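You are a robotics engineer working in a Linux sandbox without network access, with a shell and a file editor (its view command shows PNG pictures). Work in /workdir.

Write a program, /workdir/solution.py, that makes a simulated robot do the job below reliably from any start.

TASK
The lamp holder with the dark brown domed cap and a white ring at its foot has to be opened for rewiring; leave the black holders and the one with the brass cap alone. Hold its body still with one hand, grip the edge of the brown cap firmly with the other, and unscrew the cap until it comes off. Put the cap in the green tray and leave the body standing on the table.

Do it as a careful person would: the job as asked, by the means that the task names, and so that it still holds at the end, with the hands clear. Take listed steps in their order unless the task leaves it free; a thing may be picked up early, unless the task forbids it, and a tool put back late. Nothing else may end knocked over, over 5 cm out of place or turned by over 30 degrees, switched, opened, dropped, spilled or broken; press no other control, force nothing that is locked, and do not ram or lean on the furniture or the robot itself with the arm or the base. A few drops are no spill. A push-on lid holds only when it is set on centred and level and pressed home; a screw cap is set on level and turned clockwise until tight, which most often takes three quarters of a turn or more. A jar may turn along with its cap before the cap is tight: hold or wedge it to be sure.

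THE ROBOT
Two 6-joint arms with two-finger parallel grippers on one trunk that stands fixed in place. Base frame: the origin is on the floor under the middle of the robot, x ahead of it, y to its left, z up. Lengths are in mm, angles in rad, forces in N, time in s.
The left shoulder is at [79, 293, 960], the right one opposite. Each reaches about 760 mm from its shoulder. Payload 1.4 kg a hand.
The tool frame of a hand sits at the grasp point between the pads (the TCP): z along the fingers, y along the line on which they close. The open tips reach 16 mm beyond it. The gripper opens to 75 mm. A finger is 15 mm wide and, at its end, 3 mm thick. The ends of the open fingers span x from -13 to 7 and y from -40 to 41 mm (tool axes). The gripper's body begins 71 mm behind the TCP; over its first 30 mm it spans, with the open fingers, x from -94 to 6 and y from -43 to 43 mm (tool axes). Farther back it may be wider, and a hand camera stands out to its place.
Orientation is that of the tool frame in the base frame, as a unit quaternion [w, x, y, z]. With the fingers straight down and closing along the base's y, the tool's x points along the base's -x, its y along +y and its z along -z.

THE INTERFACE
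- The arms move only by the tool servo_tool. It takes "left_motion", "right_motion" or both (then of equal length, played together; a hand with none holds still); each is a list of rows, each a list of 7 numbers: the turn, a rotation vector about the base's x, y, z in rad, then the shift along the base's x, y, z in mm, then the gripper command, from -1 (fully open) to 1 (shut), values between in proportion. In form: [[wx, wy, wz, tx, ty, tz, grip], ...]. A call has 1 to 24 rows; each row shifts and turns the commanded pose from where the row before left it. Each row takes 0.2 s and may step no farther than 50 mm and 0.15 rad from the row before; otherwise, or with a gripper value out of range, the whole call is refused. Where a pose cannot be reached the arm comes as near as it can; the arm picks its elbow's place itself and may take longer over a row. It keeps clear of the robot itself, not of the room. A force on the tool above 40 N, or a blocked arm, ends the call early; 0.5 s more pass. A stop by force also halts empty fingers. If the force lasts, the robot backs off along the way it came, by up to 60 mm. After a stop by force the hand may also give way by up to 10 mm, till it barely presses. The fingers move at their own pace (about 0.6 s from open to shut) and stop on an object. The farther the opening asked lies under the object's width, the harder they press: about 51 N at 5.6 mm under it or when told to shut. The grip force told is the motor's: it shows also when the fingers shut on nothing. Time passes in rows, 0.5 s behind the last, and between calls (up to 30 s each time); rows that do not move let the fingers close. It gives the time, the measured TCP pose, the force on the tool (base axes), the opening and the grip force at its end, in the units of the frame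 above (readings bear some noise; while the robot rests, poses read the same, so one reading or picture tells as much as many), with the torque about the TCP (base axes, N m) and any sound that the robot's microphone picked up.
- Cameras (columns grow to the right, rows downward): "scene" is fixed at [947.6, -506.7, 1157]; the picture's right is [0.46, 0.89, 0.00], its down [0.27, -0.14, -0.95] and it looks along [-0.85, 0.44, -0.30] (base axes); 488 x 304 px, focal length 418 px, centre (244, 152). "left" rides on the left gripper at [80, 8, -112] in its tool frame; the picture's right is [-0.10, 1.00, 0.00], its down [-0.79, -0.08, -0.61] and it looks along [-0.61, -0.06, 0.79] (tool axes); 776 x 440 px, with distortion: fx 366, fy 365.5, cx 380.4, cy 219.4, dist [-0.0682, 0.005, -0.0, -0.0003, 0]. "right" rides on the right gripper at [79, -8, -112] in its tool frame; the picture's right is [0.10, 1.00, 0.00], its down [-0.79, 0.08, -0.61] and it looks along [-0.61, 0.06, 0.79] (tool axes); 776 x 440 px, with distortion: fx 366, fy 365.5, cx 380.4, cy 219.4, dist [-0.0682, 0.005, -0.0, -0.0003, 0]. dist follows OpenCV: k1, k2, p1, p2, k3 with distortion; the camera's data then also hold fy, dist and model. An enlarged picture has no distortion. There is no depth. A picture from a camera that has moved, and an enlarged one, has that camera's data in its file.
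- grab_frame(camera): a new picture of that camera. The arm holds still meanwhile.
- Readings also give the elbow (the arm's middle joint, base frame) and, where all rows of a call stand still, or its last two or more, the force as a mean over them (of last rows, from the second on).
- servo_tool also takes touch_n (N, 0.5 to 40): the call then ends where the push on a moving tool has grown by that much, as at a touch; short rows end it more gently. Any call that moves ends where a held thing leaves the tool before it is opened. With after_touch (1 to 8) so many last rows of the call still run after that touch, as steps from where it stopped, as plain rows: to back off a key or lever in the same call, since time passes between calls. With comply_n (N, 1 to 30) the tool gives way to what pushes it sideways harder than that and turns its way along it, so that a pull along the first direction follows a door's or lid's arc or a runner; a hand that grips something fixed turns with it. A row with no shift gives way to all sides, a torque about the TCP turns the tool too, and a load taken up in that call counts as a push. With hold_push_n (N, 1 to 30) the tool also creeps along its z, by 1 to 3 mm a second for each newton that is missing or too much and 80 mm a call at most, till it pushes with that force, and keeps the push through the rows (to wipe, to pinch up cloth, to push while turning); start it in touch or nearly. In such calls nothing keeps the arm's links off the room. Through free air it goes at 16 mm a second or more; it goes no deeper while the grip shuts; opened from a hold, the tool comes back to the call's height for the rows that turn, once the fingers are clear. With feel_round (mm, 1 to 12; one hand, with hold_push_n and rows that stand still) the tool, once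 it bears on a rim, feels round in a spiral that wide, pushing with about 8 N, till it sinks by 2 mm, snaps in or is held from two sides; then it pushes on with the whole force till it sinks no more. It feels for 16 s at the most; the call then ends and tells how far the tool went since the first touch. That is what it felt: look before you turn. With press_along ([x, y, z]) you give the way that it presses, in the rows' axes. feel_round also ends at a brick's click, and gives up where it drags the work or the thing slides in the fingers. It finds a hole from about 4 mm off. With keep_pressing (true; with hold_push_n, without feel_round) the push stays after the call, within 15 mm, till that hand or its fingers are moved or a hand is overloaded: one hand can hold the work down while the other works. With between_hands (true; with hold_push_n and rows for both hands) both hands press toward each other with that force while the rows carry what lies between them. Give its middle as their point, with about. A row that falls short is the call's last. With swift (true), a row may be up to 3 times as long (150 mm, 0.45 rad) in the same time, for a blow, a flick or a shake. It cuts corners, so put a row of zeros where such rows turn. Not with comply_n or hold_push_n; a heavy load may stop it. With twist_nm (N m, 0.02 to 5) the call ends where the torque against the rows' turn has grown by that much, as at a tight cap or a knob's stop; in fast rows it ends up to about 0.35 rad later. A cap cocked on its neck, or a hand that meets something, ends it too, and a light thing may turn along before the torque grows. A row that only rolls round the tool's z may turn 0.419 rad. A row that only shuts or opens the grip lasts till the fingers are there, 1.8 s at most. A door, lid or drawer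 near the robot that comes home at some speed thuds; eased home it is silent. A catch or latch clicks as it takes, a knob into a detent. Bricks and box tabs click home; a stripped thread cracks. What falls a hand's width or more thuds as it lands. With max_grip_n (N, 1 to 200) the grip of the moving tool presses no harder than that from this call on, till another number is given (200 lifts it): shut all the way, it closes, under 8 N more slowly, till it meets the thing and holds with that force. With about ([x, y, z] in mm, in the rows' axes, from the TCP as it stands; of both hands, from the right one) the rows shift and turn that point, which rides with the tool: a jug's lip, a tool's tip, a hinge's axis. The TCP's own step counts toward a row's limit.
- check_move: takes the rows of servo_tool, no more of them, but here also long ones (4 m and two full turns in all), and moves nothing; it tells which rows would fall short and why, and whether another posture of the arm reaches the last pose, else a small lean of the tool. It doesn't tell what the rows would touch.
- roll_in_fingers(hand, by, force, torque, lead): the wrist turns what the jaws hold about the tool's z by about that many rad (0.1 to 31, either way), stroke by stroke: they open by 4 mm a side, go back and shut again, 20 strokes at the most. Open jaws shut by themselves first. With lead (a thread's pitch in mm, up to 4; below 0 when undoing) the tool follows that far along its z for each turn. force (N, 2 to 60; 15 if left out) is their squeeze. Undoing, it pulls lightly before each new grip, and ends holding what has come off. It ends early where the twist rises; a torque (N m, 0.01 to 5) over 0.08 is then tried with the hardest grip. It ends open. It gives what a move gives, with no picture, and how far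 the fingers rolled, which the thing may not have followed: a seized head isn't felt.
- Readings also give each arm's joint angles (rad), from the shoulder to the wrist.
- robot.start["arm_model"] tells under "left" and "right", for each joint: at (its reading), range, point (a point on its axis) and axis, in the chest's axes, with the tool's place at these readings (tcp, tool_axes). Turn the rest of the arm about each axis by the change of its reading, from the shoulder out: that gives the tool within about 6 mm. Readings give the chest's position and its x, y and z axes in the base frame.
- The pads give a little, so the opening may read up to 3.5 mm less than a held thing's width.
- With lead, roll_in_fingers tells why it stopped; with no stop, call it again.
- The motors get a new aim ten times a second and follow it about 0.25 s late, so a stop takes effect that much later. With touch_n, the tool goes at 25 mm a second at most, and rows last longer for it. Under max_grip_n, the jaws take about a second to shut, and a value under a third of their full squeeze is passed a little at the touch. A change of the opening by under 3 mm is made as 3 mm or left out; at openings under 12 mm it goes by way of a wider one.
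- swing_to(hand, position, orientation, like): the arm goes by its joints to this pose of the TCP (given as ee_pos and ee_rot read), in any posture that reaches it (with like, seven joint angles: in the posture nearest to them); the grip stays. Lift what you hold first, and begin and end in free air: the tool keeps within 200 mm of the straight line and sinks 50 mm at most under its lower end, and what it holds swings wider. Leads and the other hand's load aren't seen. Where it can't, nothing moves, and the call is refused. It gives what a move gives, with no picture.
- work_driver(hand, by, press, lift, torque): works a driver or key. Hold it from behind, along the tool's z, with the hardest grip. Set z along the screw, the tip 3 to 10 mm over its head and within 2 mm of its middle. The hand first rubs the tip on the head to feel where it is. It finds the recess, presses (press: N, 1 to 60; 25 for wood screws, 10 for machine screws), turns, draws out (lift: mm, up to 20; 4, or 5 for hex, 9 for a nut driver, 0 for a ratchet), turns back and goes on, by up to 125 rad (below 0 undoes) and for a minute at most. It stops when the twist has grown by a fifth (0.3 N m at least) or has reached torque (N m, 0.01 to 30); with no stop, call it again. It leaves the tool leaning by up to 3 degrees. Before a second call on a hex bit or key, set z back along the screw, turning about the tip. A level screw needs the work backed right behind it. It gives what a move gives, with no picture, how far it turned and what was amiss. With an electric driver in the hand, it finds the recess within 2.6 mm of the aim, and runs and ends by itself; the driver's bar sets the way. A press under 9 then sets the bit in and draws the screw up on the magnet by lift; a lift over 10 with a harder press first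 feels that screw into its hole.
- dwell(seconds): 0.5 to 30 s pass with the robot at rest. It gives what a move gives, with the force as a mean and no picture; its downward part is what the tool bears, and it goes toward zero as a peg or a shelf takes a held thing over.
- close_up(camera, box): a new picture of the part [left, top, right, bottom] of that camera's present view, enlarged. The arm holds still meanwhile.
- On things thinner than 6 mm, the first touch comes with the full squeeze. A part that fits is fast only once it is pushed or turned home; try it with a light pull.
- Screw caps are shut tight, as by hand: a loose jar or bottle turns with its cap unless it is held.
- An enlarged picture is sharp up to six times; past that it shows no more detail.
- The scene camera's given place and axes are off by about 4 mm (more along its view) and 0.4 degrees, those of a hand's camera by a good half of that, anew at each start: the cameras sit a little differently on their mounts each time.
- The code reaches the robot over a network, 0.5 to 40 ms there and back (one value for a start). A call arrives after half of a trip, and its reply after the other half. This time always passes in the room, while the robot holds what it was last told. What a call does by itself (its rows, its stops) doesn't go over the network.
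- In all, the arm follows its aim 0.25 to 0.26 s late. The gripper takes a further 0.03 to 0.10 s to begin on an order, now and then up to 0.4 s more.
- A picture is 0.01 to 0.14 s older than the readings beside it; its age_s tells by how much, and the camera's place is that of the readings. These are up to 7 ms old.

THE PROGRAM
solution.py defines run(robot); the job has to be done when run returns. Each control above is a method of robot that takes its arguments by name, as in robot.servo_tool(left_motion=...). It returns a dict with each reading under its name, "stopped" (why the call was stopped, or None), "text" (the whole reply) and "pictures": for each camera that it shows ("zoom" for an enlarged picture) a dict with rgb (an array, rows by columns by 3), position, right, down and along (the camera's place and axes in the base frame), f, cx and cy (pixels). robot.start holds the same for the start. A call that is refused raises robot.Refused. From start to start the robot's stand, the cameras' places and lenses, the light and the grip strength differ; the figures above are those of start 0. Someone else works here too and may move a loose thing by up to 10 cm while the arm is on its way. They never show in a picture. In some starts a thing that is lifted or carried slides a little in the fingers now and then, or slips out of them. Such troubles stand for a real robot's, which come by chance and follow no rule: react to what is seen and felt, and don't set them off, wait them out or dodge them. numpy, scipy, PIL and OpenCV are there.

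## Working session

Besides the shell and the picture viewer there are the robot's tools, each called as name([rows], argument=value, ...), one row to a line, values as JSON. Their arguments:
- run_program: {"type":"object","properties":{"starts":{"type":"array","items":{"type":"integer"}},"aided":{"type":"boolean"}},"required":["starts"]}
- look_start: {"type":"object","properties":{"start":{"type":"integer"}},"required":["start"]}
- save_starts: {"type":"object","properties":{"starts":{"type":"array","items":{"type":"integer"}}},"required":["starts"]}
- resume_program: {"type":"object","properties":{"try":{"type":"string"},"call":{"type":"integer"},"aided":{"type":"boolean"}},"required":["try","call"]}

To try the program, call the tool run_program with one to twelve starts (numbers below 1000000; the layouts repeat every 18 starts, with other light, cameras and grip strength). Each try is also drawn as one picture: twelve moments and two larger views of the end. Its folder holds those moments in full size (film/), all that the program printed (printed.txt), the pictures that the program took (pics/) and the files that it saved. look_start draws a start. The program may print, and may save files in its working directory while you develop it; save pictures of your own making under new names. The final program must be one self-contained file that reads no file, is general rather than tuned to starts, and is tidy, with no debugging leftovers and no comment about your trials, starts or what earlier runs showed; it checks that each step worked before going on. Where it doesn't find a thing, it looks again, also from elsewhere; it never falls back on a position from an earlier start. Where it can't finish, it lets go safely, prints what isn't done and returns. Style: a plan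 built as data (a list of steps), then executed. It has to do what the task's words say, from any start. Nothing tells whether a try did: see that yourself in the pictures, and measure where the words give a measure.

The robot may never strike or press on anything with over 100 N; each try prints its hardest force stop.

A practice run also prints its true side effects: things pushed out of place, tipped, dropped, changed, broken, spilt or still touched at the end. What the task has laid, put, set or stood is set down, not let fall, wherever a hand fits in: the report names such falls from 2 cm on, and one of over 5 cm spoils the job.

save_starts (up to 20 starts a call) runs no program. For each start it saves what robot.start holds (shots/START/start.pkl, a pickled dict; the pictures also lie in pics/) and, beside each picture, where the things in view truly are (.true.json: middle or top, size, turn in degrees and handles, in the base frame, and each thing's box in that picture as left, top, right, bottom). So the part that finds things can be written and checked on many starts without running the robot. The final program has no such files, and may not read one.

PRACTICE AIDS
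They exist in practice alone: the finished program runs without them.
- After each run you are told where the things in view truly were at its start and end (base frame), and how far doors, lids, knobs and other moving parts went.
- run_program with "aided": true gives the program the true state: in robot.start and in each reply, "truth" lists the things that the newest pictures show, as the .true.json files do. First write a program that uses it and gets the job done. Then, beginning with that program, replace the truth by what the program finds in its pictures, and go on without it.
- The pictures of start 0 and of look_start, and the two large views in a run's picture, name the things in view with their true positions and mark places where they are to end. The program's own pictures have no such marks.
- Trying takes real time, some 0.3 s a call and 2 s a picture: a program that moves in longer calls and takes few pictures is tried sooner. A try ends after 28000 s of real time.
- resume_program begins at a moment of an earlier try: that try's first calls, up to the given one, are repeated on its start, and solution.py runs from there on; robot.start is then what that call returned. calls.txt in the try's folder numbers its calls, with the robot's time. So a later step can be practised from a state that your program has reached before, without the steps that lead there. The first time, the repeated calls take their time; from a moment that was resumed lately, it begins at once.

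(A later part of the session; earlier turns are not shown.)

```bash
cd /workdir && cat src/a_base.py src/c_arm.py
```

```text
"""Unscrews the cap of the brown lamp holder and lays it in the green tray."""
from collections import namedtuple
from contextlib import suppress

import cv2
import numpy as np
from scipy.optimize import least_squares
from scipy.spatial.transform import Rotation

UP = np.array([0.0, 0.0, 1.0])

# Outlines as (radius, height) from foot to top. Creases are circles on the flank that show as edges:
# (radius, height, 1 or -1 where the side toward the foot is the brighter or the darker one).
# Rims are such circles on top, signed by their outer side as they glint from straight above.
BODY = np.array([(18.0, 0.0), (18.0, 6.7), (16.3, 6.9), (16.3, 26.9), (17.1, 27.0), (17.1, 33.1)])
INSERT = np.array([(13.2, 33.2), (13.2, 35.5), (10.0, 35.6), (10.0, 38.3)])
CAP = np.array([(17.65, 0.0), (17.65, 2.1), (17.15, 2.4), (17.1, 4.7), (16.7, 7.7), (15.65, 10.7),
                (13.8, 13.7), (11.1, 16.1), (6.1, 18.1), (6.1, 20.2), (6.8, 20.3), (6.8, 23.7)])
BODY_CREASES = ((16.3, 6.9, 1),)
INSERT_CREASES = ((13.2, 33.3, -1),)
CAP_RIMS = ((4.8, 23.7, 1), (6.7, 23.7, -1))
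CAP_MOUTH = ((15.8, 0.0, 1),)
# The height of the tight cap's rim, that of the cap's middle over its rim, and the cap's rise along its thread.
CAP_SEAT, CAP_MIDDLE, THREAD = 33.3, 4.0, 3.0
# The ways in which a loose cap can rest: its tilt, and the azimuth of that tilt's axis.
CAP_RESTS = [(0, 0), (178, 0)] + [(125, azimuth) for azimuth in range(0, 360, 30)]
TRAY = np.array([110.0, 130.0, 28.0])

# The corner of a fingertip on the camera's side, in the tool frame of shut fingers.
TIP = np.array([5.5, 0.0, 15.5])
# Edges of a finger's silhouette: from, to, and the way out of the finger.
FINGER_EDGES = np.array([
    [(4.4, 0.06, 15.5), (-4.6, 0.06, 15.5), (0, -1, 0)],
    [(-7.1, 0.06, 13.8), (-20.0, 0.06, -1.2), (0, -1, 0)],
    [(5.5, 3.03, 13.9), (5.5, 6.3, -4.5), (0, 1, 0)],
    [(5.5, 1.0, 15.4), (5.5, 2.1, 15.4), (0.7, 0, 0.7)]])
# How far each joint trails its command through friction, in rad.
JOINT_LAG = np.array([0.0035, 0.012, 0.009, 0.009, 0.007, 0.006])


class Trouble(Exception):
    """A step did not have its effect."""


def unit(v):
    v = np.asarray(v, float)
    return v / np.maximum(np.linalg.norm(v, axis=-1, keepdims=True), 1e-9)


def turn(rotvec):
    return Rotation.from_rotvec(rotvec).as_matrix()


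def rotvec(rotation):
    return Rotation.from_matrix(rotation).as_rotvec()


def heading(degrees):
    return np.array([np.cos(np.radians(degrees)), np.sin(np.radians(degrees)), 0.0])


def frame(position=(0, 0, 0), rotation=np.eye(3)):
    pose = np.eye(4)
    pose[:3, :3], pose[:3, 3] = rotation, position
    return pose


def place(pose, points):
    return np.asarray(points, float) @ pose[:3, :3].T + pose[:3, 3]


def standing(foot, axis):
    """The frame of a round thing from its foot and its axis."""
    cross = np.cross(UP, axis)
    return frame(foot, turn(unit(cross) * np.arctan2(np.linalg.norm(cross), axis[2])))


def posture(azimuth, lean, tip=(0, 0, 0)):
    """A tool pose with level jaws and its fingertips at tip.

    The camera is on the side opposite to the azimuth; a lean above zero tips it up over the
    fingertips, one below zero tips it down behind them. Angles are in degrees.
    """
    rotation = turn(np.radians(azimuth) * UP) @ turn((0, np.radians(lean), 0)) @ np.diag([-1.0, 1, -1])
    return frame(np.asarray(tip, float) - rotation @ TIP, rotation)


def grasp(azimuth, lean, height, past):
    """A posture at a standing thing, its fingertips so high and so far past the axis."""
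    return posture(azimuth, lean, height * UP - np.sign(lean) * past * heading(azimuth))


def raised(pose, height):
    return frame(height * UP) @ pose


def backed(pose, distance):
    """A tool pose drawn back along its fingers."""
    return pose @ frame(-distance * UP)


def tip_gap(pose, other):
    return np.linalg.norm(place(pose, TIP) - place(other, TIP))


def angle_gap(pose, other):
    return np.degrees(np.linalg.norm(rotvec(pose[:3, :3] @ other[:3, :3].T)))


class Hand:
    """One arm with its gripper and its camera. All poses are in the terms of this arm's readings."""

    def __init__(self, robot, name, readings):
        self.robot, self.name, self.readings = robot, name, readings
        self.aim = self.pose
        self.grip = -1.0
        self.lead = JOINT_LAG.copy()
        model = robot.start["arm_model"][name]
        self.moving = np.ptp(model["range"], axis=1) > 0
        self.chain = [np.array(model[key], float)[self.moving] for key in ("at", "point", "axis")]
        self.tool = np.array(model["tcp"], float)
        self.base = self.chain[1][0] + robot.start["chest position"]
        self.lens = View(robot.start["pictures"][name])
        self.lens_pose = self.pose
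        self.lens_shift = np.zeros(3)
        self.last_view = self.lens

    @property
    def pose(self):
        w, x, y, z = self.readings[self.name + "_ee_rot"]
        return frame(self.readings[self.name + "_ee_pos"], Rotation.from_quat((x, y, z, w)).as_matrix())

    @property
    def opening(self):
        return self.readings[self.name + "_opening"]

    @property
    def tip(self):
        return place(self.pose, TIP)

    @property
    def holding(self):
        return self.grip > 0 and self.opening > 12

    def azimuth_to(self, point):
        """The azimuth at which the arm reaches straight out to a point."""
        return np.degrees(np.arctan2(point[1] - self.base[1], point[0] - self.base[0]))

    def call(self, control, **arguments):
        try:
            reply = getattr(self.robot, control)(**arguments)
        except self.robot.Refused as refusal:
            self.aim = self.pose
            raise Trouble(f"the robot refused: {refusal}") from refusal
        self.readings.update(reply)
        return reply

    def jacobian(self, joints):
        """Turn and shift of the tool for each joint."""
        moved, points, axes = np.eye(4), [], []
        for angle, at, point, axis in zip(joints, *self.chain):
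            points.append(place(moved, point))
            axes.append(moved[:3, :3] @ axis)
            rotation = turn(unit(axis) * (angle - at))
            moved = moved @ frame(point - rotation @ point, rotation)
        return np.hstack([axes, np.cross(axes, place(moved, self.tool) - points)]).T

    def joint_step(self, joints, start, end):
        weight = np.repeat([200.0, 1.0], 3)
        jacobian = self.jacobian(joints) * weight[:, None]
        return np.linalg.solve(jacobian.T @ jacobian + 25 * np.eye(6), jacobian.T @ (row(start, end) * weight))

    def follow(self, aims, **options):
        """Sends the commanded pose through these poses."""
        rows = []
        for aim in aims:
            step = row(self.aim, aim)
            parts = int(max(np.linalg.norm(step[:3]) / 0.14, np.linalg.norm(step[3:]) / 45)) + 1
            rows += [[*map(float, step / parts), self.grip]] * parts
            self.aim = aim
        for first in range(0, len(rows), 24):
            reply = self.call("servo_tool", **{self.name + "_motion": rows[first:first + 24]}, **options)
            if reply["stopped"] or "out of reach" in reply["text"]:
                self.aim = self.pose
                raise Trouble(f"the {self.name} hand was stopped: {reply['stopped'] or 'out of reach'}")

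    def move(self, target, speed=25.0, free=True):
        """Takes the fingertips straight to a pose, leading each joint by as much as its friction holds back.

        What a free move falls short corrects both these leads and the record of the commanded pose.
        """
        start = self.pose
        spin = rotvec(target[:3, :3] @ start[:3, :3].T)
        count = int(max(tip_gap(start, target) / speed, np.linalg.norm(spin) / min(0.012 * speed, 0.11))) + 1
        joints = np.array(self.readings[self.name + "_joint angles"])[self.moving]
        owed, way, travel, before, aims = np.zeros(6), np.zeros(6), np.zeros(6), start, []
        for share in np.arange(1, count + 1) / count:
            rotation = turn(share * spin) @ start[:3, :3]
            tip = (1 - share) * place(start, TIP) + share * place(target, TIP)
            pose = frame(tip - rotation @ TIP, rotation)
            step = self.joint_step(joints, before, pose)
            joints, owed, before = joints + step, owed + step, pose
            way = np.where(np.abs(owed) > 0.12 * JOINT_LAG + 0.0004, np.sign(owed), way)
            owed[way == np.sign(owed)] = 0
            travel = np.where(travel * way > 0, travel + step, step)
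            aims.append(stepped(pose, self.jacobian(joints) @ (self.lead * way)))
        self.follow(aims)
        if free:
            short = np.clip(self.joint_step(joints, self.pose, target), -JOINT_LAG, JOINT_LAG) * (travel * way > JOINT_LAG)
            self.lead = np.clip(self.lead + 0.2 * short * way, 0.4 * JOINT_LAG, 2.5 * JOINT_LAG)
            self.aim = stepped(self.aim, -0.2 * self.jacobian(joints) @ short)
            DEBUG('learn', self, short, way)
        DEBUG('move', self, target)
        if free and tip_gap(self.pose, target) > 14:
            raise Trouble(f"the {self.name} hand does not get to its aim")

    def settle(self, target, speed=8.0, within=2.0):
        """Moves to a pose and corrects what the arm falls short of it."""
        for _ in range(3):
            self.move(target, speed)
            if tip_gap(self.pose, target) < within:
                break

    def touch_down(self, most):
        """Lowers the hand till the table stops it; tells whether it did."""
        start = self.pose
        for depth in np.arange(3.0, most + 6, 3.0):
            self.move(raised(start, -depth), 3.0, free=False)
            if place(self.pose, TIP)[2] - place(start, TIP)[2] + depth > 3.5:
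                self.follow([self.pose])
                return True
        return False

    def set_opening(self, opening, force=200):
        """Opens or shuts the fingers while the arm rests."""
        self.grip = float(np.clip(1 - opening / 37.5, -1, 1))
        rest = self.pose
        for _ in range(6):
            before = self.opening
            self.follow([rest] * 2, max_grip_n=force)
            if abs(self.opening - opening) < 2 or abs(self.opening - before) < 0.3:
                break

    def take(self, force, what):
        """Shuts the fingers on the holder or on one of its parts."""
        self.set_opening(0, force)
        self.check_hold(what)

    def check_hold(self, what):
        if not 20 < self.opening < 40:
            raise Trouble(f"the {self.name} hand does not hold {what}")

    def draw_back(self):
        """Opens the fingers and takes them off the work."""
        self.set_opening(max(self.opening, 52))
        self.move(backed(self.pose, 80), 12)

    def view(self, picture):
        return View(picture, self.pose[:3, :3] @ self.lens_shift)

    def look(self):
        return self.view(self.call("grab_frame", camera=self.name)["pictures"][self.name])

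    def look_at(self, point, radius):
        """An enlarged view of a ball of space."""
        point = place(self.lens_pose @ np.linalg.inv(self.pose), point)
        size = np.array([self.lens.width, self.lens.height])
        half = size / 2 * np.clip(2 * radius * self.lens.scale(point) / size[1], 0.2, 1)
        middle = np.clip(self.lens.project(point), half, size - half)
        box = [int(v) for v in (*(middle - half), *(middle + half))]
        return self.view(self.call("close_up", camera=self.name, box=box)["pictures"]["zoom"])

    def calibrate(self):
        """Finds the true place of the camera on the hand; tells whether the fingertips showed well enough."""
        self.lens_shift = np.zeros(3)
        view = self.look_at(place(self.pose, (0, 0, 8)), 0.3 * self.opening + 14)
        shift, share = camera_shift(view, self.pose, self.opening)
        DEBUG('note', f'{self.name} lens {shift} {share:.2f}')
        self.lens_shift = shift
        return share > 0.72

    def locate(self, guess, spread, lean_spread, lift=0.0, lift_spread=0.0, least=0.45):
        """The frame of the holder near a guess and the lift of its cap."""
        view = self.look_at(place(guess, 28 * UP), 36 + spread)
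        DEBUG('data', view.position, guess, lift, spread, lean_spread, lift_spread)
        found, lift, share = fit_holder(view, guess, lift, spread, lean_spread, lift_spread)
        DEBUG('note', f'{self.name} sees foot {found[:3, 3]} moved {found[:3, 3] - guess[:3, 3]} axis {np.degrees(found[:2, 2])} lift {lift and round(lift, 2)} share {share:.2f}')
        if share < least or colours(view, found, 15, 28, 40).mean() > np.percentile(view.grey, 90) - 0.4:
            raise Trouble("the holder is not where it was seen")
        self.last_view = view
        return found, lift

    def locate_cap(self, guesses, spread):
        """The frame of the loose cap near one of these guesses, which all lie close together."""
        view = self.look_at(guesses[0][:3, 3], 32 + spread)
        for guess in guesses:
            cap, share = fit_cap(view, guess, spread)
            DEBUG('note', f'{self.name} sees cap {cap[:3, 3]} moved {cap[:3, 3] - guess[:3, 3]} axis {cap[:3, 2] * 10} share {share:.2f}')
            if share > 0.56 and part_darkness(view, cap_foot(cap), CAP[-1, 1]) > 0.25:
                return cap
        raise Trouble("the cap is not where it was seen")

    def seek(self, view, feet, lift):
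        """The frame of the brown holder if it stands with its cap on at one of these feet in a wide view, else None."""
        height = holder_shape(lift)[0][-1, 1]
        for foot in dark_spots(view, feet, holder_darkness, height):
            rough, _, share = fit_holder(view, frame(true_range(view, foot, lift)), lift, 12, 4, 0)
            DEBUG('note', f'candidate {rough[:3, 3]} share {share:.2f} dark {holder_darkness(view, rough[:3, 3], height):.2f}')
            if share > 0.56:
                with suppress(Trouble):
                    found, _ = self.locate(frame(rough[:3, 3]), 20, 4, lift, least=0.58)
                    if is_brown_holder(self.last_view, found) and has_cap(self.last_view, found, lift):
                        return found
        return None

    def survey(self, start, end):
        """Looks aslant over the table between two points; yields where a cap or a bare body may be."""
        self.set_opening(75)
        for share, swing in ((0, 0), (0.5, 0), (1, 0), (0.7, -25), (0.7, 25), (0.2, -25), (0.2, 25)):
            aim = (1 - share) * start + share * end
            with suppress(Trouble):
                self.move(backed(posture(self.azimuth_to(aim) + swing, -30, aim), 140))
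            yield from dark_spots(self.look(), floor_grid(aim + 6 * UP, 140, 4.0), part_darkness, CAP[-1, 1]) + [aim]

    def approach(self, holder, grip, way, stages, lift):
        """Nears a grip on the holder in stages of (distance, doubt), and looks anew at each."""
        for distance, spread in stages:
            target = frame(distance * way) @ holder @ grip
            self.settle(target, 25 if tip_gap(self.pose, target) > 70 else 9, 2 + distance / 25)
            holder, _ = self.locate(holder, spread, 4, lift)
        return holder


def row(start, end):
    """Turn and shift from one pose to another."""
    return np.concatenate([rotvec(end[:3, :3] @ start[:3, :3].T), end[:3, 3] - start[:3, 3]])


def stepped(pose, step):
    """A pose after such a turn and shift."""
    return frame(pose[:3, 3] + step[3:], turn(step[:3]) @ pose[:3, :3])
```

```bash
cd /workdir && cat src/b_vis.py
```

```text
class View:
    """A picture together with the geometry of its camera."""

    def __init__(self, picture, shift=(0, 0, 0)):
        self.rgb = np.asarray(picture["rgb"])
        self.height, self.width = self.rgb.shape[:2]
        self.position = np.asarray(picture["position"], float) + shift
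        u, _, vt = np.linalg.svd(np.array([picture[k] for k in ("right", "down", "along")], float))
        self.axes = u @ vt
        self.focal = np.array([picture["f"], picture.get("fy") or picture["f"]], float)
        self.centre = np.array([picture["cx"], picture["cy"]], float)
        dist = picture.get("dist")
        self.k1, self.k2 = (0.0, 0.0) if dist is None else dist[:2]
        self.tone = cv2.GaussianBlur(np.log(self.rgb.astype(np.float32) + 25), (0, 0), 0.7)
        self.grey = self.tone.mean(-1)

    def project(self, points):
        local = (np.asarray(points, float) - self.position) @ self.axes.T
        xy = local[..., :2] / np.maximum(local[..., 2:], 1e-3)
        r2 = np.minimum((xy ** 2).sum(-1, keepdims=True), 3.0)
        return xy * (1 + self.k1 * r2 + self.k2 * r2 ** 2) * self.focal + self.centre

    def ray(self, pixels):
        seen = (np.asarray(pixels, float) - self.centre) / self.focal
        xy = seen
        for _ in range(6):
            r2 = (xy ** 2).sum(-1, keepdims=True)
            xy = seen / (1 + self.k1 * r2 + self.k2 * r2 ** 2)
        return unit(np.concatenate([xy, np.ones_like(xy[..., :1])], -1) @ self.axes)

    def inside(self, pixels, margin=2):
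        return ((pixels > margin) & (pixels < (self.width - margin, self.height - margin))).all(-1)

    def scale(self, point):
        """Pixels per mm at a point."""
        return self.focal[0] / max((point - self.position) @ self.axes[2], 1.0)

    def sample(self, pixels, image=None):
        image = self.tone if image is None else image
        flat = np.asarray(pixels, np.float32).reshape(-1, 2) - 0.5
        count = len(flat)
        flat = np.resize(flat, (-(-count // 1024) * 1024, 2)).reshape(-1, 1024, 2)
        values = cv2.remap(image, flat, None, cv2.INTER_LINEAR, borderMode=cv2.BORDER_REPLICATE)
        return values.reshape(-1, *image.shape[2:])[:count].reshape(*pixels.shape[:-1], *image.shape[2:])


def holder_shape(lift):
    """Profile, creases and rims of the holder with its cap so far up; None stands for no cap."""
    if lift is None:
        return np.vstack([BODY, INSERT]), BODY_CREASES + INSERT_CREASES, ()
    rim = CAP_SEAT + max(lift, 0.0)
    neck = [INSERT[0], (INSERT[0, 0], rim - 0.05)]
    return np.vstack([BODY, neck, CAP + (0, rim)]), BODY_CREASES, np.add(CAP_RIMS, (0, rim, 0))


def round_outline(eye, foot, axis, profile, creases, rims):
    """Visible edges of a round thing: points, the way out across each, and the sign of the step."""
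    towards = eye - foot
    eye_z = towards @ axis
    radial = towards - eye_z * axis
    eye_r = max(np.linalg.norm(radial), 1e-3)
    e1 = unit(radial + 1e-6 * np.cross(axis, (1, 0.3, 0)))
    axes = np.array([e1, np.cross(axis, e1), axis])
    step = np.diff(profile, axis=0)
    slope = np.arctan2(-step[:, 0], step[:, 1])
    rows = []

    def dark(r, z):
        return int(z > BODY[2, 1] and (r > INSERT[0, 0] or z > INSERT[-1, 1]))

    def circle(r, z):
        phi = np.linspace(-np.pi, np.pi, max(12, int(r * 6)), endpoint=False)
        return phi, np.arctan((eye_r * np.cos(phi) - r) / (z - eye_z + 1e-6))

    for k, (r, z) in enumerate(profile):
        low = slope[k - 1] if k else -np.pi / 2
        high = slope[k] if k < len(slope) else np.pi / 2
        if high > low:
            phi, lean = circle(r, z)
            keep = (lean >= low) & (lean <= high)
            rows += [(r, z, a, b, dark(r, z)) for a, b in zip(phi[keep], lean[keep])]
        length = np.linalg.norm(step[k]) if k < len(slope) else 0
        if length > 1.5:
            count = int(length / 1.1)
            for r1, z1 in profile[k] + np.outer((np.arange(count) + 0.5) / count, step[k]):
                c = (r1 + np.tan(high) * (z1 - eye_z)) / eye_r
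                if abs(c) < 1:
                    rows += [(r1, z1, s * np.arccos(c), high, dark(r1, z1)) for s in (1, -1)]
    for r, z, sign in creases:
        for phi, lean in zip(*circle(r, z)):
            if eye_r * np.cos(phi) > r + 0.25 * eye_r:
                rows.append((r, z, phi, lean + np.pi * (lean > 0), sign))
    for r, z, sign in rims:
        if abs(eye_z - z) > 0.3 * eye_r:
            rows += [(r, z, a, b, sign * (eye_z - z > 2.5 * eye_r)) for a, b in zip(*circle(r, z))]
    r, z, phi, lean, signs = np.array(rows).T
    points = np.stack([r * np.cos(phi), r * np.sin(phi), z], -1)
    across = np.stack([np.cos(lean) * np.cos(phi), np.cos(lean) * np.sin(phi), np.sin(lean)], -1)
    way = unit((eye_r, 0, eye_z) - points)
    path = points[:, None] + way[:, None] * np.arange(1.0, 70, 1.0)[:, None]
    solid = np.interp(path[..., 2], profile[:, 1], profile[:, 0], left=0, right=0)
    seen = (np.hypot(path[..., 0], path[..., 1]) > solid - 0.12).all(1)
    return foot + points[seen] @ axes, across[seen] @ axes, signs[seen]


def find_edges(view, pixels, normals, signs, reach):
    """Offset along each normal of the best edge within reach, and its strength."""
    steps = np.arange(-np.ceil(reach) - 1, np.ceil(reach) + 1.1, 0.5)
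    along = np.stack([-normals[:, 1], normals[:, 0]], -1)
    line = pixels[:, None] + normals[:, None] * steps[:, None]
    tone = np.mean([view.sample(line + along[:, None] * s) for s in (-2.0, -1.0, 0.0, 1.0, 2.0)], 0)
    change = tone[:, 4:] - tone[:, :-4]
    steps = steps[2:-2]
    strength = np.sqrt((change ** 2).mean(-1))
    strength = np.where(change.mean(-1) * signs[:, None] < 0, 0.35 * strength, strength)
    peak = np.zeros_like(strength, bool)
    peak[:, 1:-1] = (strength[:, 1:-1] >= strength[:, :-2]) & (strength[:, 1:-1] >= strength[:, 2:])
    merit = np.where(peak, np.sqrt(strength) * np.exp(-0.5 * (steps / (0.8 * reach)) ** 2), 0)
    best = merit.argmax(1).clip(1, len(steps) - 2)
    rows = np.arange(len(pixels))
    a, b, c = (strength[rows, best + k] for k in (-1, 0, 1))
    fine = 0.25 * (a - c) / np.minimum(a - 2 * b + c, -1e-6)
    return steps[best] + fine.clip(-0.3, 0.3), np.where(merit[rows, best] > 0, b, 0)


def image_normals(view, points, across):
    pixels = view.project(points)
    tangent = np.cross(across, points - view.position)
    along = unit(view.project(points + 0.1 * unit(tangent)) - pixels)
    normals = np.stack([-along[:, 1], along[:, 0]], -1)
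    outward = ((view.project(points + 0.1 * across) - pixels) * normals).sum(-1, keepdims=True)
    return pixels, normals * np.sign(outward)


def fit_edges(view, outline, prior, reaches):
    """Moves an outline onto the picture's edges.

    outline(x) gives points, directions and signs for the parameters x, and how each parameter
    moves each point; prior is (start, mean, sigma).
    Returns the parameters and the share of the outline that was found.
    """
    x, mean, sigma = (np.array(v, float) for v in prior)
    for reach in reaches:
        points, across, signs, motions = outline(x)
        scale = view.scale(points.mean(0))
        pixels, normals = image_normals(view, points, across)
        usable = view.inside(pixels, 4)
        if usable.sum() < 15:
            return x, 0.0
        points, pixels, normals, signs = points[usable], pixels[usable], normals[usable], signs[usable]
        offsets, strength = find_edges(view, pixels, normals, signs, max(reach * scale, 1.6))
        moved = points + 0.01 * motions[:, usable]
        jacobian = ((view.project(moved) - pixels) * normals).sum(-1).T / 0.01
        trust = np.clip((strength - 0.02) / 0.2, 0, 1)
        noise = max(0.3 * reach * scale, 0.55)
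        delta = np.zeros_like(x)
        for _ in range(5):
            residual = offsets - jacobian @ delta
            weight = trust / (1 + (residual / noise) ** 2) ** 2 / (2.5 * noise) ** 2
            information = (jacobian.T * weight) @ jacobian + np.diag(sigma ** -2)
            delta = np.linalg.solve(information, (jacobian.T * weight) @ offsets + (mean - x) / sigma ** 2)
        x = x + delta
    found = (np.abs(residual) < 2 * noise) & (strength > 0.05)
    DEBUG('fit', pixels, normals, offsets, found, points, residual / scale)
    return x, found.mean()


def match_outline(view, points, across, signs, moves, slack):
    """How well an outline lies on the picture's edges, give or take a slack, after each of these moves."""
    normals = image_normals(view, points, across)[1]
    gap = max(slack * view.scale(points.mean(0)), 1.2)
    soft = cv2.GaussianBlur(view.grey, (0, 0), 0.6 * gap)
    placed = view.project(points + moves)
    change = view.sample(placed + gap * normals, soft) - view.sample(placed - gap * normals, soft)
    merit = np.where(signs != 0, change * signs, 0.5 * np.abs(change)).clip(-0.15, 0.45)
    return (merit * view.inside(placed)).mean(1)


def best_shifts(view, outline, side, depth, count=1):
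    """The shifts across and along the line of sight, well apart from each other, that suit an outline best."""
    points, across, signs = (v[::2] for v in outline[:3])
    sight = unit(points.mean(0) - view.position)
    right = unit(np.cross(view.axes[1], sight))
    steps = np.stack(np.meshgrid(side, side, depth), -1).reshape(-1, 3)
    shifts = steps @ np.array([right, np.cross(sight, right), sight])
    score, best = match_outline(view, points, across, signs, shifts[:, None], 0.7 * (side[1] - side[0])), []
    while len(best) < count and score.max() > -1:
        best.append(shifts[score.argmax()])
        score[np.linalg.norm((steps - steps[score.argmax()])[:, :2], axis=1) < 5] = -1
    return best


def fit_round(view, guess, shape, spread, lean_spread, lift_spread=0.0):
    """A round thing near a guess; shape(rise) gives its profile and creases with the cap risen by so much.

    Returns its frame, that rise, and the share of its outline that shows.
    """
    middle, leans = place(guess, CAP_SEAT * UP), guess[:3, :2].T
    sigma = [spread] * 3 + [np.radians(lean_spread)] * 2 + [max(lift_spread, 0.01)]

    def pose(x):
        axis = turn(x[3:5] @ leans) @ guess[:3, 2]
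        return middle + x[:3] - CAP_SEAT * axis, axis

    def outline(x):
        foot, axis = pose(x)
        points, across, signs = round_outline(view.position, foot, axis, *shape(x[5]))
        motions = [*(np.tile(way, (len(points), 1)) for way in np.eye(3)),
                   *(np.cross(way, points - middle - x[:3]) for way in leans),
                   np.outer((points - foot) @ axis > CAP_SEAT - 0.05, axis)]
        return points, across, signs, np.array(motions)

    def refine(x):
        x[:3] += best_shifts(view, outline(x), np.arange(-2, 2.1, 0.7), np.linspace(-1, 1, 7) * min(spread, 8))[0]
        *edges, motions = outline(x)
        tilts = floor_grid(np.zeros(3), 2, 0.25).reshape(-1, 3)[:, :2]
        score = match_outline(view, *edges, np.tensordot(tilts * sigma[3], motions[3:5], 1), 0.45)
        x[3:5] += tilts[(score - 0.002 * (tilts ** 2).sum(1)).argmax()] * sigma[3]
        return fit_edges(view, outline, (x, np.zeros(6), sigma), (1.5, 1.5, 1.0, 0.7, 0.5, 0.4))

    def starts():
        side, depth = np.arange(-spread, spread + 0.1, 1.5), np.linspace(-1, 1, 5) * min(spread, 24)
        roll = unit(leans @ (middle - view.position)) * np.radians(max(lean_spread, 3))
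        pitch = np.array([-roll[1], roll[0]])
        for tilt, count in ((0 * roll, 6), (roll, 2), (-roll, 2), (pitch, 2), (-pitch, 2)):
            x = np.array([0, 0, 0, *tilt, 0])
            yield from (np.append(shift, x[3:]) for shift in best_shifts(view, outline(x), side, depth, count))

    best = np.zeros(6), 0.0
    for x in starts():
        best = max(best, refine(x), key=lambda fit: fit[1])
        if best[1] > 0.62:
            break
    return standing(*pose(best[0])), best[0][5], best[1]


def fit_holder(view, guess, lift, spread, lean_spread, lift_spread=0.0):
    """The holder near a guess: its frame, the lift of its cap, and the share of its outline that shows."""
    if lift is None:
        found, _, share = fit_round(view, guess, lambda _: holder_shape(None), spread, lean_spread)
        return found, None, share
    found, rise, share = fit_round(view, guess, lambda rise: holder_shape(lift + rise), spread, lean_spread, lift_spread)
    return found, max(lift + rise, 0.0), share


def camera_shift(view, pose, opening):
    """Where a hand's camera truly sits against its given place, told by the fingertips (tool axes)."""
    steps = np.linspace(0, 1, 9)[:, None, None]
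    start, end, out = FINGER_EDGES.transpose(1, 0, 2)
    along = unit(end - start)
    out = unit(out - (out * along).sum(-1, keepdims=True) * along)
    points = (start + steps * (end - start)).reshape(-1, 3) + (0, opening / 2, 0)
    across = np.tile(out, (len(steps), 1))
    tangents = np.tile(along, (len(steps), 1))
    points, across, tangents = (np.vstack([v, v * (1, -1, 1)]) for v in (points, across, tangents))
    points, across, tangents = place(pose, points), across @ pose[:3, :3].T, tangents @ pose[:3, :3].T
    square = unit(np.cross(tangents, points - view.position))
    across = square * np.sign((square * across).sum(-1, keepdims=True))
    signs = np.ones(len(points))
    motions = np.tile(np.eye(3)[:, None], (1, len(points), 1))
    starts = best_shifts(view, (points, across, signs), np.arange(-10, 10.1, 0.8), np.arange(-15, 15.1, 2.5), 3)
    shift, share = max((fit_edges(view, lambda x: (points + x, across, signs, motions),
                                  (start, np.zeros(3), np.full(3, 4.0)), (1.2, 0.8, 0.5, 0.4)) for start in starts),
                       key=lambda fit: fit[1])
    return -shift @ pose[:3, :3], share
```

```bash
cd /workdir && cat src/b2_find.py; cat tr.sh; ./tr.sh 046_start135 | grep -n -B14 -A8 -i "TROUBLE" | cut -c1-220
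```

```text
# The tone from which on a picture is overexposed.
GLARE = np.log(272)


def floor_grid(middle, reach, pitch):
    """Points of a level square about a middle."""
    side = np.arange(-reach, reach + 0.1, pitch)
    return middle + np.stack(np.meshgrid(side, side, (0.0,), indexing="ij"), -1)[:, :, 0]


def shades(view, feet, offsets):
    """Brightness at offsets (toward the camera, across, up) from each foot; NaN outside the picture."""
    towards = unit((view.position - feet) * (1, 1, 0))
    axes = np.stack([towards, np.cross(UP, towards), np.broadcast_to(UP, feet.shape)], -2)
    pixels = view.project(feet[..., None, :] + np.asarray(offsets, float) @ axes)
    return np.where(view.inside(pixels), view.sample(pixels, view.grey), np.nan)


def holder_darkness(view, feet, height):
    """How much darker than its surroundings a holder of this height is at each of these feet."""
    levels = np.linspace(min(13, height / 2), height - 13, 3)
    inner = shades(view, feet, [(10 * (z < 30), side, z) for side in (-10, 0, 10) for z in levels])
    outer = shades(view, feet, [(0, side, z) for side in (-24, 24) for z in levels]
                   + [(a, side, z) for a, z in ((22, 0), (-19, height + 4)) for side in (-12, 12)])
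    inner, outer = np.sort(inner, -1), np.sort(outer, -1)
    return np.nan_to_num(outer[..., 2] - inner[..., -2] + outer.mean(-1) - inner.mean(-1)) / 2


def part_darkness(view, feet, height):
    """How much darker than its surroundings a ball as large as the cap or the bare body is at each of these feet."""
    circle = np.array([heading(azimuth) for azimuth in range(0, 360, 20)]) @ view.axes
    inner, outer = (view.sample(view.project(feet[..., None, :] + height / 2 * UP + offsets))[..., 1]
                    for offsets in (np.vstack([6 * circle[::2], 13 * circle]), 24 * circle))
    return (np.percentile(outer, 30, -1) - np.percentile(inner, 70, -1) + outer.mean(-1) - inner.mean(-1)) / 2


def dark_spots(view, feet, darkness, height):
    """The few places among these feet where a dark round thing most likely stands."""
    feet = feet.reshape(-1, 3)
    feet = feet[view.inside(view.project(feet))]
    if not len(feet):
        return []
    score, pixels, spots = darkness(view, feet, height), view.project(feet + height / 2 * UP), []
    while len(spots) < 4 and score.max() > 0.33:
        best = score.argmax()
        spots.append(feet[best])
        DEBUG('spot', feet[best], score[best])
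        score[np.linalg.norm(pixels - pixels[best], axis=1) < 30 * view.scale(feet[best])] = 0
    return spots


def fit_cap(view, guess, spread):
    """The frame of the loose cap's middle near a guess, and the share of its outline that shows."""
    shape = CAP + (0, CAP_SEAT), (), np.add(CAP_RIMS + CAP_MOUTH, (0, CAP_SEAT, 0))
    middle = frame((CAP_SEAT + CAP_MIDDLE) * UP)
    found, _, share = fit_round(view, guess @ np.linalg.inv(middle), lambda _: shape, spread, 6)
    return found @ middle, share


def cap_rests(foot):
    """The frames in which the loose cap may lie about a point of the table."""
    axes = [turn(np.radians(tilt) * heading(azimuth)) @ UP for tilt, azimuth in CAP_RESTS]
    return [standing(foot + CAP[-1, 1] / 2 * (UP - axis) + CAP_MIDDLE * axis, axis) for axis in axes]


def cap_foot(cap):
    """The point right below the cap's middle at the level of its lowest part."""
    drop = CAP[:, 0] * np.hypot(*cap[:2, 2]) - (CAP[:, 1] - CAP_MIDDLE) * cap[2, 2]
    return cap[:3, 3] - drop.max() * UP


def true_range(view, foot, lift):
    """Slides a foot along its line of sight till the holder's outline has the size that shows."""
    outline = round_outline(view.position, foot, UP, *holder_shape(lift))
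    depth = np.linspace(-0.24, 0.24, 13) * np.linalg.norm(foot - view.position)
    return foot + best_shifts(view, outline, np.arange(-9, 9.1, 1.5), depth)[0]


def colours(view, holder, radius, height, arc):
    """The middling log colour on the near side of a circle round the holder."""
    eye = place(np.linalg.inv(holder), view.position)
    angles = np.arctan2(eye[1], eye[0]) + np.radians(np.linspace(-arc, arc, 15))
    circle = np.stack([radius * np.cos(angles), radius * np.sin(angles), np.full(15, height)], -1)
    return np.median(view.sample(view.project(place(holder, circle))), 0)


def bare_table(view, table, foot, cells):
    """Which cells show the table's colour or the holder that stands at this foot, and which show at all."""
    pixels = view.project(cells)
    red, green, blue = np.moveaxis(view.sample(pixels), -1, 0)
    warm = red - blue > 0.35 * (table[0] - table[2])
    bare = (warm | (red > GLARE)) & (red > table[0] - 0.85) & (red > green - 0.02) & (red < green + 0.7)
    for height in range(0, 61, 10):
        middle = foot + height * UP
        bare |= np.linalg.norm(pixels - view.project(middle), axis=-1) < 27 * view.scale(middle)
    seen = view.inside(pixels)
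    return bare & seen, seen


def green_outline(view):
    """Pixels along the outside of the largest green patch, without those at the picture's border or at a finger."""
    red, green, blue = np.moveaxis(cv2.GaussianBlur(view.tone, (0, 0), 1.0), -1, 0)
    mask = cv2.morphologyEx(np.uint8((green - red > 0.06) & (green - blue > 0.08)), cv2.MORPH_OPEN, np.ones((3, 3)))
    joined = cv2.connectedComponents(cv2.dilate(mask, np.ones((9, 9))))[1] * mask
    sizes = np.bincount(joined.ravel(), minlength=2)[1:]
    if sizes.max() < 1500:
        raise Trouble("no green tray shows")
    patch = np.uint8(joined == 1 + sizes.argmax())
    pixels = np.vstack(cv2.findContours(patch, cv2.RETR_EXTERNAL, cv2.CHAIN_APPROX_NONE)[0])[:, 0]
    hull = cv2.convexHull(pixels)
    pixels = np.array([p for p in pixels[::3] + 0.0 if cv2.pointPolygonTest(hull, tuple(p), True) < 2]) + 0.5
    beyond = view.sample(pixels + 7 * unit(pixels - hull[:, 0].mean(0)))[:, 0]
    return pixels[view.inside(pixels, 3) & (beyond > np.percentile(red, 75) - 0.9)]


def fit_tray(view, level, level_spread):
    """The frame of the green tray, which stands on a table at about this level."""
    rays = view.ray(green_outline(view))
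    rays = rays[rays[:, 2] < -0.1]
    if len(rays) < 25:
        raise Trouble("too little of the green tray shows")
    ranges = (level + TRAY[2] - view.position[2]) / rays[:, 2]
    (x, y), _, angle = cv2.minAreaRect(np.float32(view.position + ranges[:, None] * rays)[:, :2].copy())
    box = np.array([(a, b, c) for a in (-0.5, 0.5) for b in (-0.5, 0.5) for c in (0, 1)]) * TRAY

    def misfit(p):
        corners = place(frame(p[:3], turn(p[3] * UP)), box) - view.position
        local = corners @ view.axes.T
        ring = corners[cv2.convexHull(np.float32(local[:, :2] / np.maximum(local[:, 2:], 1)), returnPoints=False)[:, 0]]
        outward = unit(np.cross(np.roll(ring, -1, 0), ring))
        return np.append((rays @ outward.T).max(1) * ranges / 5, (p[2] - level) / level_spread)

    best = min((least_squares(misfit, (x, y, level, np.radians(angle + side)), loss="cauchy", f_scale=0.5,
                              x_scale=(5, 5, 5, 0.1), diff_step=1e-4) for side in (0, 90)), key=lambda fit: fit.cost)
    share = np.mean(np.abs(best.fun) < 0.6)
    DEBUG('note', f'tray {best.x[:3]} yaw {np.degrees(best.x[3]):.0f} share {share:.2f} n {len(rays)}')
    DEBUG('tray', view.project(view.position + rays), np.abs(best.fun[:-1]) < 0.6, view.project(place(frame(best.x[:3], turn(best.x[3] * UP)), box)))
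    if share < 0.6:
        raise Trouble("the green patch is not shaped like the tray")
    return frame(best.x[:3], turn(best.x[3] * UP))


def is_brown_holder(view, holder):
    """Whether a thing of the holder's shape has a white ring at its foot and a dark, brownish cap."""
    ring = max((colours(view, holder, 17.8, z, 55) for z in (1.5, 3, 4.5, 6, 7.5)), key=lambda tone: tone[2])
    cap, table = colours(view, holder, 16, 42, 70), colours(view, holder, 32, 0, 100)
    DEBUG('note', f'ring {ring[2] - cap[2]:.2f} {ring[2] - ring[0] - table[2] + table[0]:.2f} cap {table[0] - cap[0]:.2f} {cap[0] - cap[2]:.2f}')
    white = ring[2] > cap[2] + 0.5 and ring[2] - ring[0] > table[2] - table[0] + 0.1
    return white and cap[0] < table[0] - 0.4 and cap[0] > cap[2] + 0.1


def has_cap(view, holder, lift):
    """Whether the outline of the whole holder suits a picture better than that of its bare body."""
    return fit_holder(view, holder, lift, 3, 3)[2] > fit_holder(view, holder, None, 3, 3)[2]


class TableMap:
    """How far each place on the table is from the nearest thing other than the holder."""

    PITCH = 4.0

    def __init__(self, views, foot):
        cells = floor_grid(np.array([400.0, -100.0, foot[2]]), 360, self.PITCH)
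        around = floor_grid(foot, 80, 8.0)
        tones = np.vstack([view.sample(view.project(around))[view.inside(view.project(around))] for view in views])
        table = np.median(tones[tones[:, 0] > np.percentile(tones[:, 0], 80) - 0.6], 0)
        bare, seen = np.any([bare_table(view, table, foot, cells) for view in views], 0)
        taken = cv2.morphologyEx(np.uint8(seen & ~bare), cv2.MORPH_OPEN, np.ones((2, 2)))
        self.corner = cells[0, 0, :2]
        self.room = cv2.distanceTransform(1 - taken, cv2.DIST_L2, 5) * self.PITCH
        DEBUG('data', self.room)

    def clearances(self, points):
        cells = np.rint((np.asarray(points)[:, :2] - self.corner) / self.PITCH).astype(int)
        return self.room[tuple(cells.clip(0, len(self.room) - 1).T)]
#!/bin/bash
grep -v '~' runs/$1/trace.txt | grep -v 'sees cap.*share 0\.[0-4]' | grep -v '^   #' | cut -c1-${2:-140}
85-[50] pull 0: left -0.8 gain -1.0 openings 32.7 34.4
86-[51] left sees foot [ 370.5 -151.1  777.2] moved [-0.   0.   0.1] axis [-1.4  4.5] lift 2.02 share 0.81
87-[52] left sees foot [ 372.  -149.9  775.2] moved [-0.1  0.1  0.6] axis [-1.8  5.3] lift 2.14 share 0.80
88-[52] stroke miss [-1.4  0.6 -0.5] tip in holder [-1.7 -0.8 35.7]
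89-[52] pull 15: left 5.0 gain 0.5 openings 32.9 34.4
90-[52] pull 0: left -1.1 gain -1.1 openings 32.9 34.4
91-[53] left sees foot [ 369.8 -151.2  777.3] moved [-0.7 -0.   0.1] axis [-1.2  4.7] lift 2.36 share 0.83
92-[54] left sees foot [ 371.  -149.2  775.6] moved [-1.   0.7  0.4] axis [-1.6  5.3] lift 2.35 share 0.81
93-[54] stroke miss [ 0.2  0.1 -1.2] tip in holder [-0.1 -1.2 34.9]
94-[54] pull 15: left 4.3 gain 0.2 openings 32.8 34.4
95-[54] pull 0: left -1.1 gain -1.3 openings 32.8 34.4
96-[55] left sees foot [ 369.  -151.6  777.5] moved [-0.9 -0.4  0.2] axis [-1.2  4.9] lift 2.62 share 0.84
97-[56] left sees foot [ 370.6 -149.6  775.1] moved [-0.4 -0.4 -0.4] axis [-1.7  5.1] lift 2.65 share 0.80
98-[56] stroke miss [1.1 0.3 0.1] tip in holder [ 0.7 -1.2 36.3]
99:[56] TROUBLE the left hand was stopped: stopped in row 4 (left hand): the held thing left the tool; the commanded pose is now the measured o
100-[56] ==== check the hand cameras
101-[57] left lens [-0.4 -2.4 -1. ] 0.94
102-[58] right lens [-1.5 -1.6 -3.5] 0.92
103-[58] ==== find the green tray
104-[59] tray [380.3 121.4 757.1] yaw 2 share 0.95 n 83
105-[60] tray [384.9 115.4 760.5] yaw 0 share 0.91 n 139
106-[60] ==== find the brown holder
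107-[61] candidate [ 366.4 -138.   744.8] share 0.73 dark 0.61
```

```bash
cd /workdir && ./tr.sh 046_start135 200 | sed -n 99,175p; echo; ./tr.sh 046_start138 200 | grep -n -B10 -A30 -i "TROUBLE" | cut -c1-200; cat runs/046_start135/printed.txt | tail; ls runs/046_start135
```

```text
[56] TROUBLE the left hand was stopped: stopped in row 4 (left hand): the held thing left the tool; the commanded pose is now the measured one
[56] ==== check the hand cameras
[57] left lens [-0.4 -2.4 -1. ] 0.94
[58] right lens [-1.5 -1.6 -3.5] 0.92
[58] ==== find the green tray
[59] tray [380.3 121.4 757.1] yaw 2 share 0.95 n 83
[60] tray [384.9 115.4 760.5] yaw 0 share 0.91 n 139
[60] ==== find the brown holder
[61] candidate [ 366.4 -138.   744.8] share 0.73 dark 0.61
[62] right sees foot [ 361.1 -138.   751.3] moved [-5.3  0.   6.5] axis [3.5 0.4] lift 2.65 share 0.80
[62] ring 1.46 0.46 cap 1.13 0.57
[63] ==== stand the holder where both hands fit
[63] bench (360, -150, -85) merit 71.51965555073797
[63] ==== hold the body
[64] right sees foot [ 372.5 -133.   761.3] moved [11.4  5.  10. ] axis [ 1.4 -1.6] lift 2.65 share 0.89
[65] candidate [ 374.5 -155.1  776.1] share 0.85 dark 0.55
[66] left sees foot [ 373.7 -152.   777.9] moved [-0.8  3.2  1.8] axis [-1.2  3.5] lift 2.65 share 0.78
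[66] ring 1.40 0.46 cap 1.20 0.45
[67] left sees foot [ 370.6 -150.9  777.5] moved [-3.2  1.1 -0.4] axis [-1.4  3.6] lift 2.65 share 0.81
[68] left sees foot [ 370.2 -150.5  776.7] moved [-0.4  0.4 -0.9] axis [-1.4  3.7] lift 2.65 share 0.82
[69] right sees foot [ 374.6 -134.5  762.1] moved [ 2.1 -1.5  0.8] axis [ 1.2 -1.5] lift 2.65 share 0.88
[70] right sees foot [ 374.9 -135.9  761.7] moved [ 0.4 -1.4 -0.4] axis [ 1.2 -1.5] lift 2.65 share 0.87
[71] right sees foot [ 375.5 -136.3  761.7] moved [ 0.6 -0.4  0.1] axis [ 1.1 -1.6] lift 2.65 share 0.91
[72] right sees foot [ 375.6 -136.   761.7] moved [ 0.1  0.3 -0. ] axis [ 1.1 -1.6] lift 2.65 share 0.90
[72] tip in holder [1.8 7.  9.1]
[73] right sees foot [ 377.3 -133.9  760.7] moved [ 1.7  2.1 -1. ] axis [ 1.8 -2.4] lift 2.65 share 0.89
[73] ==== unscrew the cap
[74] left sees foot [ 372.5 -150.1  776.1] moved [ 2.3  0.4 -0.6] axis [-0.5  3.1] lift 2.65 share 0.80
[75] left sees foot [ 371.1 -150.2  775.7] moved [-1.3 -0.1 -0.3] axis [0.1 3. ] lift 2.65 share 0.78
[76] left sees foot [ 371.4 -150.1  776.9] moved [0.3 0.1 1.2] axis [-0.1  3.5] lift 2.65 share 0.76
[77] left sees foot [ 373.8 -147.8  774.2] moved [ 1.3  2.2 -1.8] axis [-0.4  3.4] lift 2.65 share 0.69
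[78] left sees foot [ 373.9 -146.3  774.3] moved [0.1 1.5 0.1] axis [-0.3  2.6] lift 2.68 share 0.79
[78] stroke miss [-0.7 -1.4  1.3] tip in holder [-1.  -2.9 37.5]
[78] pull 15: left 3.8 gain 0.9 openings 33.4 34.5
[78] pull 0: left -0.2 gain -0.3 openings 32.1 34.5
[79] left sees foot [ 371.1 -147.7  776.7] moved [-0.3  2.4 -0.2] axis [0.2 3. ] lift 2.99 share 0.79
[80] left sees foot [ 372.8 -145.4  774.1] moved [-1.1  0.9 -0.2] axis [-0.   3.6] lift 2.74 share 0.72
[80] stroke miss [ 2.5 -2.   1.7] tip in holder [ 2.2 -3.6 37.9]
[81] left sees foot [ 372.8 -145.9  774.4] moved [ 0.  -0.4  0.3] axis [-0.4  3.4] lift 3.15 share 0.80
[81] stroke miss [-0.3  1.5 -2.8] tip in holder [-0.6  0.2 33.7]
[82] left sees foot [ 372.6 -146.   774. ] moved [-0.2 -0.2 -0.4] axis [-0.4  3.4] lift 3.23 share 0.83
[82] stroke miss [-0.6  0.3 -0.7] tip in holder [-0.9 -1.1 35.8]
[82] pull 15: left 13.3 gain 13.2 openings 33.0 34.5
[82] ==== lay the cap in the green tray
[83] tray [376.6 124.2 763.8] yaw 1 share 0.99 n 179
[83] cap down, tip in tray [-0.3 -3.2 16.9]
[83] ==== let go of the body
[83] ==== see the cap lie in the tray
[85] left sees cap [375.8 120.4 782.8] moved [3.3 0.2 9. ] axis [-0.1  0.4 10. ] share 0.64
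[86] tray [383.3 119.  762.3] yaw 181 share 0.99 n 121
[86] ==== stand the body back in its place
[88] right sees foot [ 371.1 -134.8  750.3] moved [ 13.9   7.1 -16.4] axis [2.8 1. ] lift None share 0.83
[89] right sees foot [ 374.  -135.4  750.5] moved [ 2.9 -0.5  0.2] axis [3. 1.] lift None share 0.83
[90] right sees foot [ 375.6 -135.4  752. ] moved [ 1.6 -0.1  1.5] axis [2.6 0.8] lift None share 0.86
[91] right sees foot [ 376.9 -135.9  753.1] moved [ 1.3 -0.4  1.1] axis [2.3 1.1] lift None share 0.83
[92] right sees foot [469.1 -44.7 755.2] moved [ -0.4   2.8 -10.8] axis [-0.5  0.4] lift None share 0.83
[93] right sees foot [471.1 -45.3 755.2] moved [-0.1  0.7 -0.2] axis [2.5 0.9] lift None share 0.78
[93] ==== take the hands away

75-[47] pull 0: left -1.6 gain -1.5 openings 33.5 34.3
76-[48] left sees foot [ 345.9 -195.4  766.3] moved [ 0.8  1.4 -0.3] axis [-1.4  0.6] lift 2.02 share 0.82
77-[49] left sees foot [ 346.2 -195.5  767.5] moved [-1.   0.7 -0. ] axis [-2.1  1.7] lift 2.05 share 0.78
78-[49] stroke miss [ 0.5 -0.5 -0.7] tip in holder [ 0.2 -1.9 35.3]
79-[49] pull 15: left 4.4 gain 0.7 openings 33.2 34.3
80-[49] pull 0: left -0.6 gain -0.8 openings 33.2 34.3
81-[50] left sees foot [ 344.1 -195.9  766.7] moved [-1.9 -0.5  0.4] axis [-1.2  0.6] lift 2.23 share 0.81
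82-[51] left sees foot [ 345.8 -195.4  767.5] moved [-0.4  0.1  0. ] axis [-2.   2.6] lift 2.09 share 0.75
83-[51] stroke miss [ 0.3 -0.5  1.1] tip in holder [-0.  -2.1 37.1]
84-[51] pull 15: left 13.0 gain 12.5 openings 34.0 34.3
85:[51] TROUBLE the left hand was stopped: stopped in row 1 (left hand): the held thing left the tool; the commanded pose is now the measured one
86-[51] ==== find the green tray
87-[52] tray [322.2  74.9 744.7] yaw 179 share 0.95 n 144
88-[53] tray [329.8  73.5 753.3] yaw 177 share 0.92 n 135
89-[53] ==== find the brown holder
90-[54] candidate [ 351.6 -182.3  756.1] share 0.79 dark 0.64
91-[55] right sees foot [ 348.4 -181.8  761.3] moved [-3.2  0.5  5.2] axis [-0.7 -0.1] lift 3.0 share 0.82
92-[55] ring 1.31 0.50 cap 1.09 0.48
93-[56] ==== stand the holder where both hands fit
94-[56] bench (340, -190, -85) merit 71.53016043861749
95-[56] ==== hold the body
96-[57] right sees foot [ 343.3 -190.9  755.3] moved [-5.2 -9.1 -5.9] axis [-2.7 -0.6] lift 3.0 share 0.85
97-[58] candidate [ 337.5 -202.4  764.9] share 0.83 dark 0.70
98-[59] left sees foot [ 337.6 -200.3  766.5] moved [0.1 2.1 1.6] axis [-0.6  0.5] lift 3.0 share 0.65
99-[59] ring 1.39 0.48 cap 1.19 0.34
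100-[60] left sees foot [ 341.2 -200.8  766.6] moved [ 3.6 -0.5  0.1] axis [-1.8  3.3] lift 3.0 share 0.67
101-[61] left sees foot [ 341.8 -200.9  766.6] moved [ 0.6 -0.1  0.1] axis [-1.8  3.5] lift 3.0 share 0.58
102-[62] right sees foot [ 340.1 -191.7  758. ] moved [-3.2 -0.8  2.6] axis [-2.4  0.6] lift 3.0 share 0.92
103-[63] right sees foot [ 337.9 -190.1  757.6] moved [-2.2  1.6 -0.4] axis [-2.3  0.6] lift 3.0 share 0.93
104-[64] right sees foot [ 337.4 -189.5  757.7] moved [-0.5  0.6  0.1] axis [-2.3  0.6] lift 3.0 share 0.92
105-[65] right sees foot [ 337.  -190.8  757.8] moved [-0.4 -1.3  0.1] axis [-2.2  0.5] lift 3.0 share 0.91
106-[65] tip in holder [1.2 4.3 9. ]
107-[66] right sees foot [ 337.6 -190.5  757.7] moved [ 0.6  0.3 -0. ] axis [-2.7  0.5] lift 3.0 share 0.91
108-[66] ==== unscrew the cap
109-[67] left sees foot [ 342.9 -200.4  766.7] moved [1.1 0.5 0.1] axis [-2.   3.5] lift 3.0 share 0.62
110-[68] left sees foot [ 344.3 -197.5  765.9] moved [ 1.4  2.9 -0.8] axis [-1.9 -0.1] lift 3.0 share 0.72
111-[69] left sees foot [ 344.6 -197.1  765.8] moved [ 0.3  0.5 -0.1] axis [-2.4 -0.2] lift 3.0 share 0.75
112-[70] left sees foot [ 344.  -197.5  767.4] moved [1.1 2.9 0.7] axis [-1.3  2.2] lift 3.0 share 0.67
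113-[71] left sees foot [ 345.2 -196.4  767.3] moved [ 1.2  1.  -0.1] axis [-1.8  2.2] lift 2.57 share 0.76
114-[71] stroke miss [ 0.5 -1.1  1.3] tip in holder [ 0.2 -2.6 37.4]
115-[71] pull 15: left 4.2 gain 0.4 openings 32.7 34.3
Could not unscrew the cap: the left hand was stopped: stopped in row 4 (left hand): the held thing left the tool; the commanded pose is now the measured one.
Done: the cap lies in the green tray and the body stands on the table.
calls.txt
film
film.png
log.pkl
pics
printed.txt
solution.py
states.pkl
trace.txt
```

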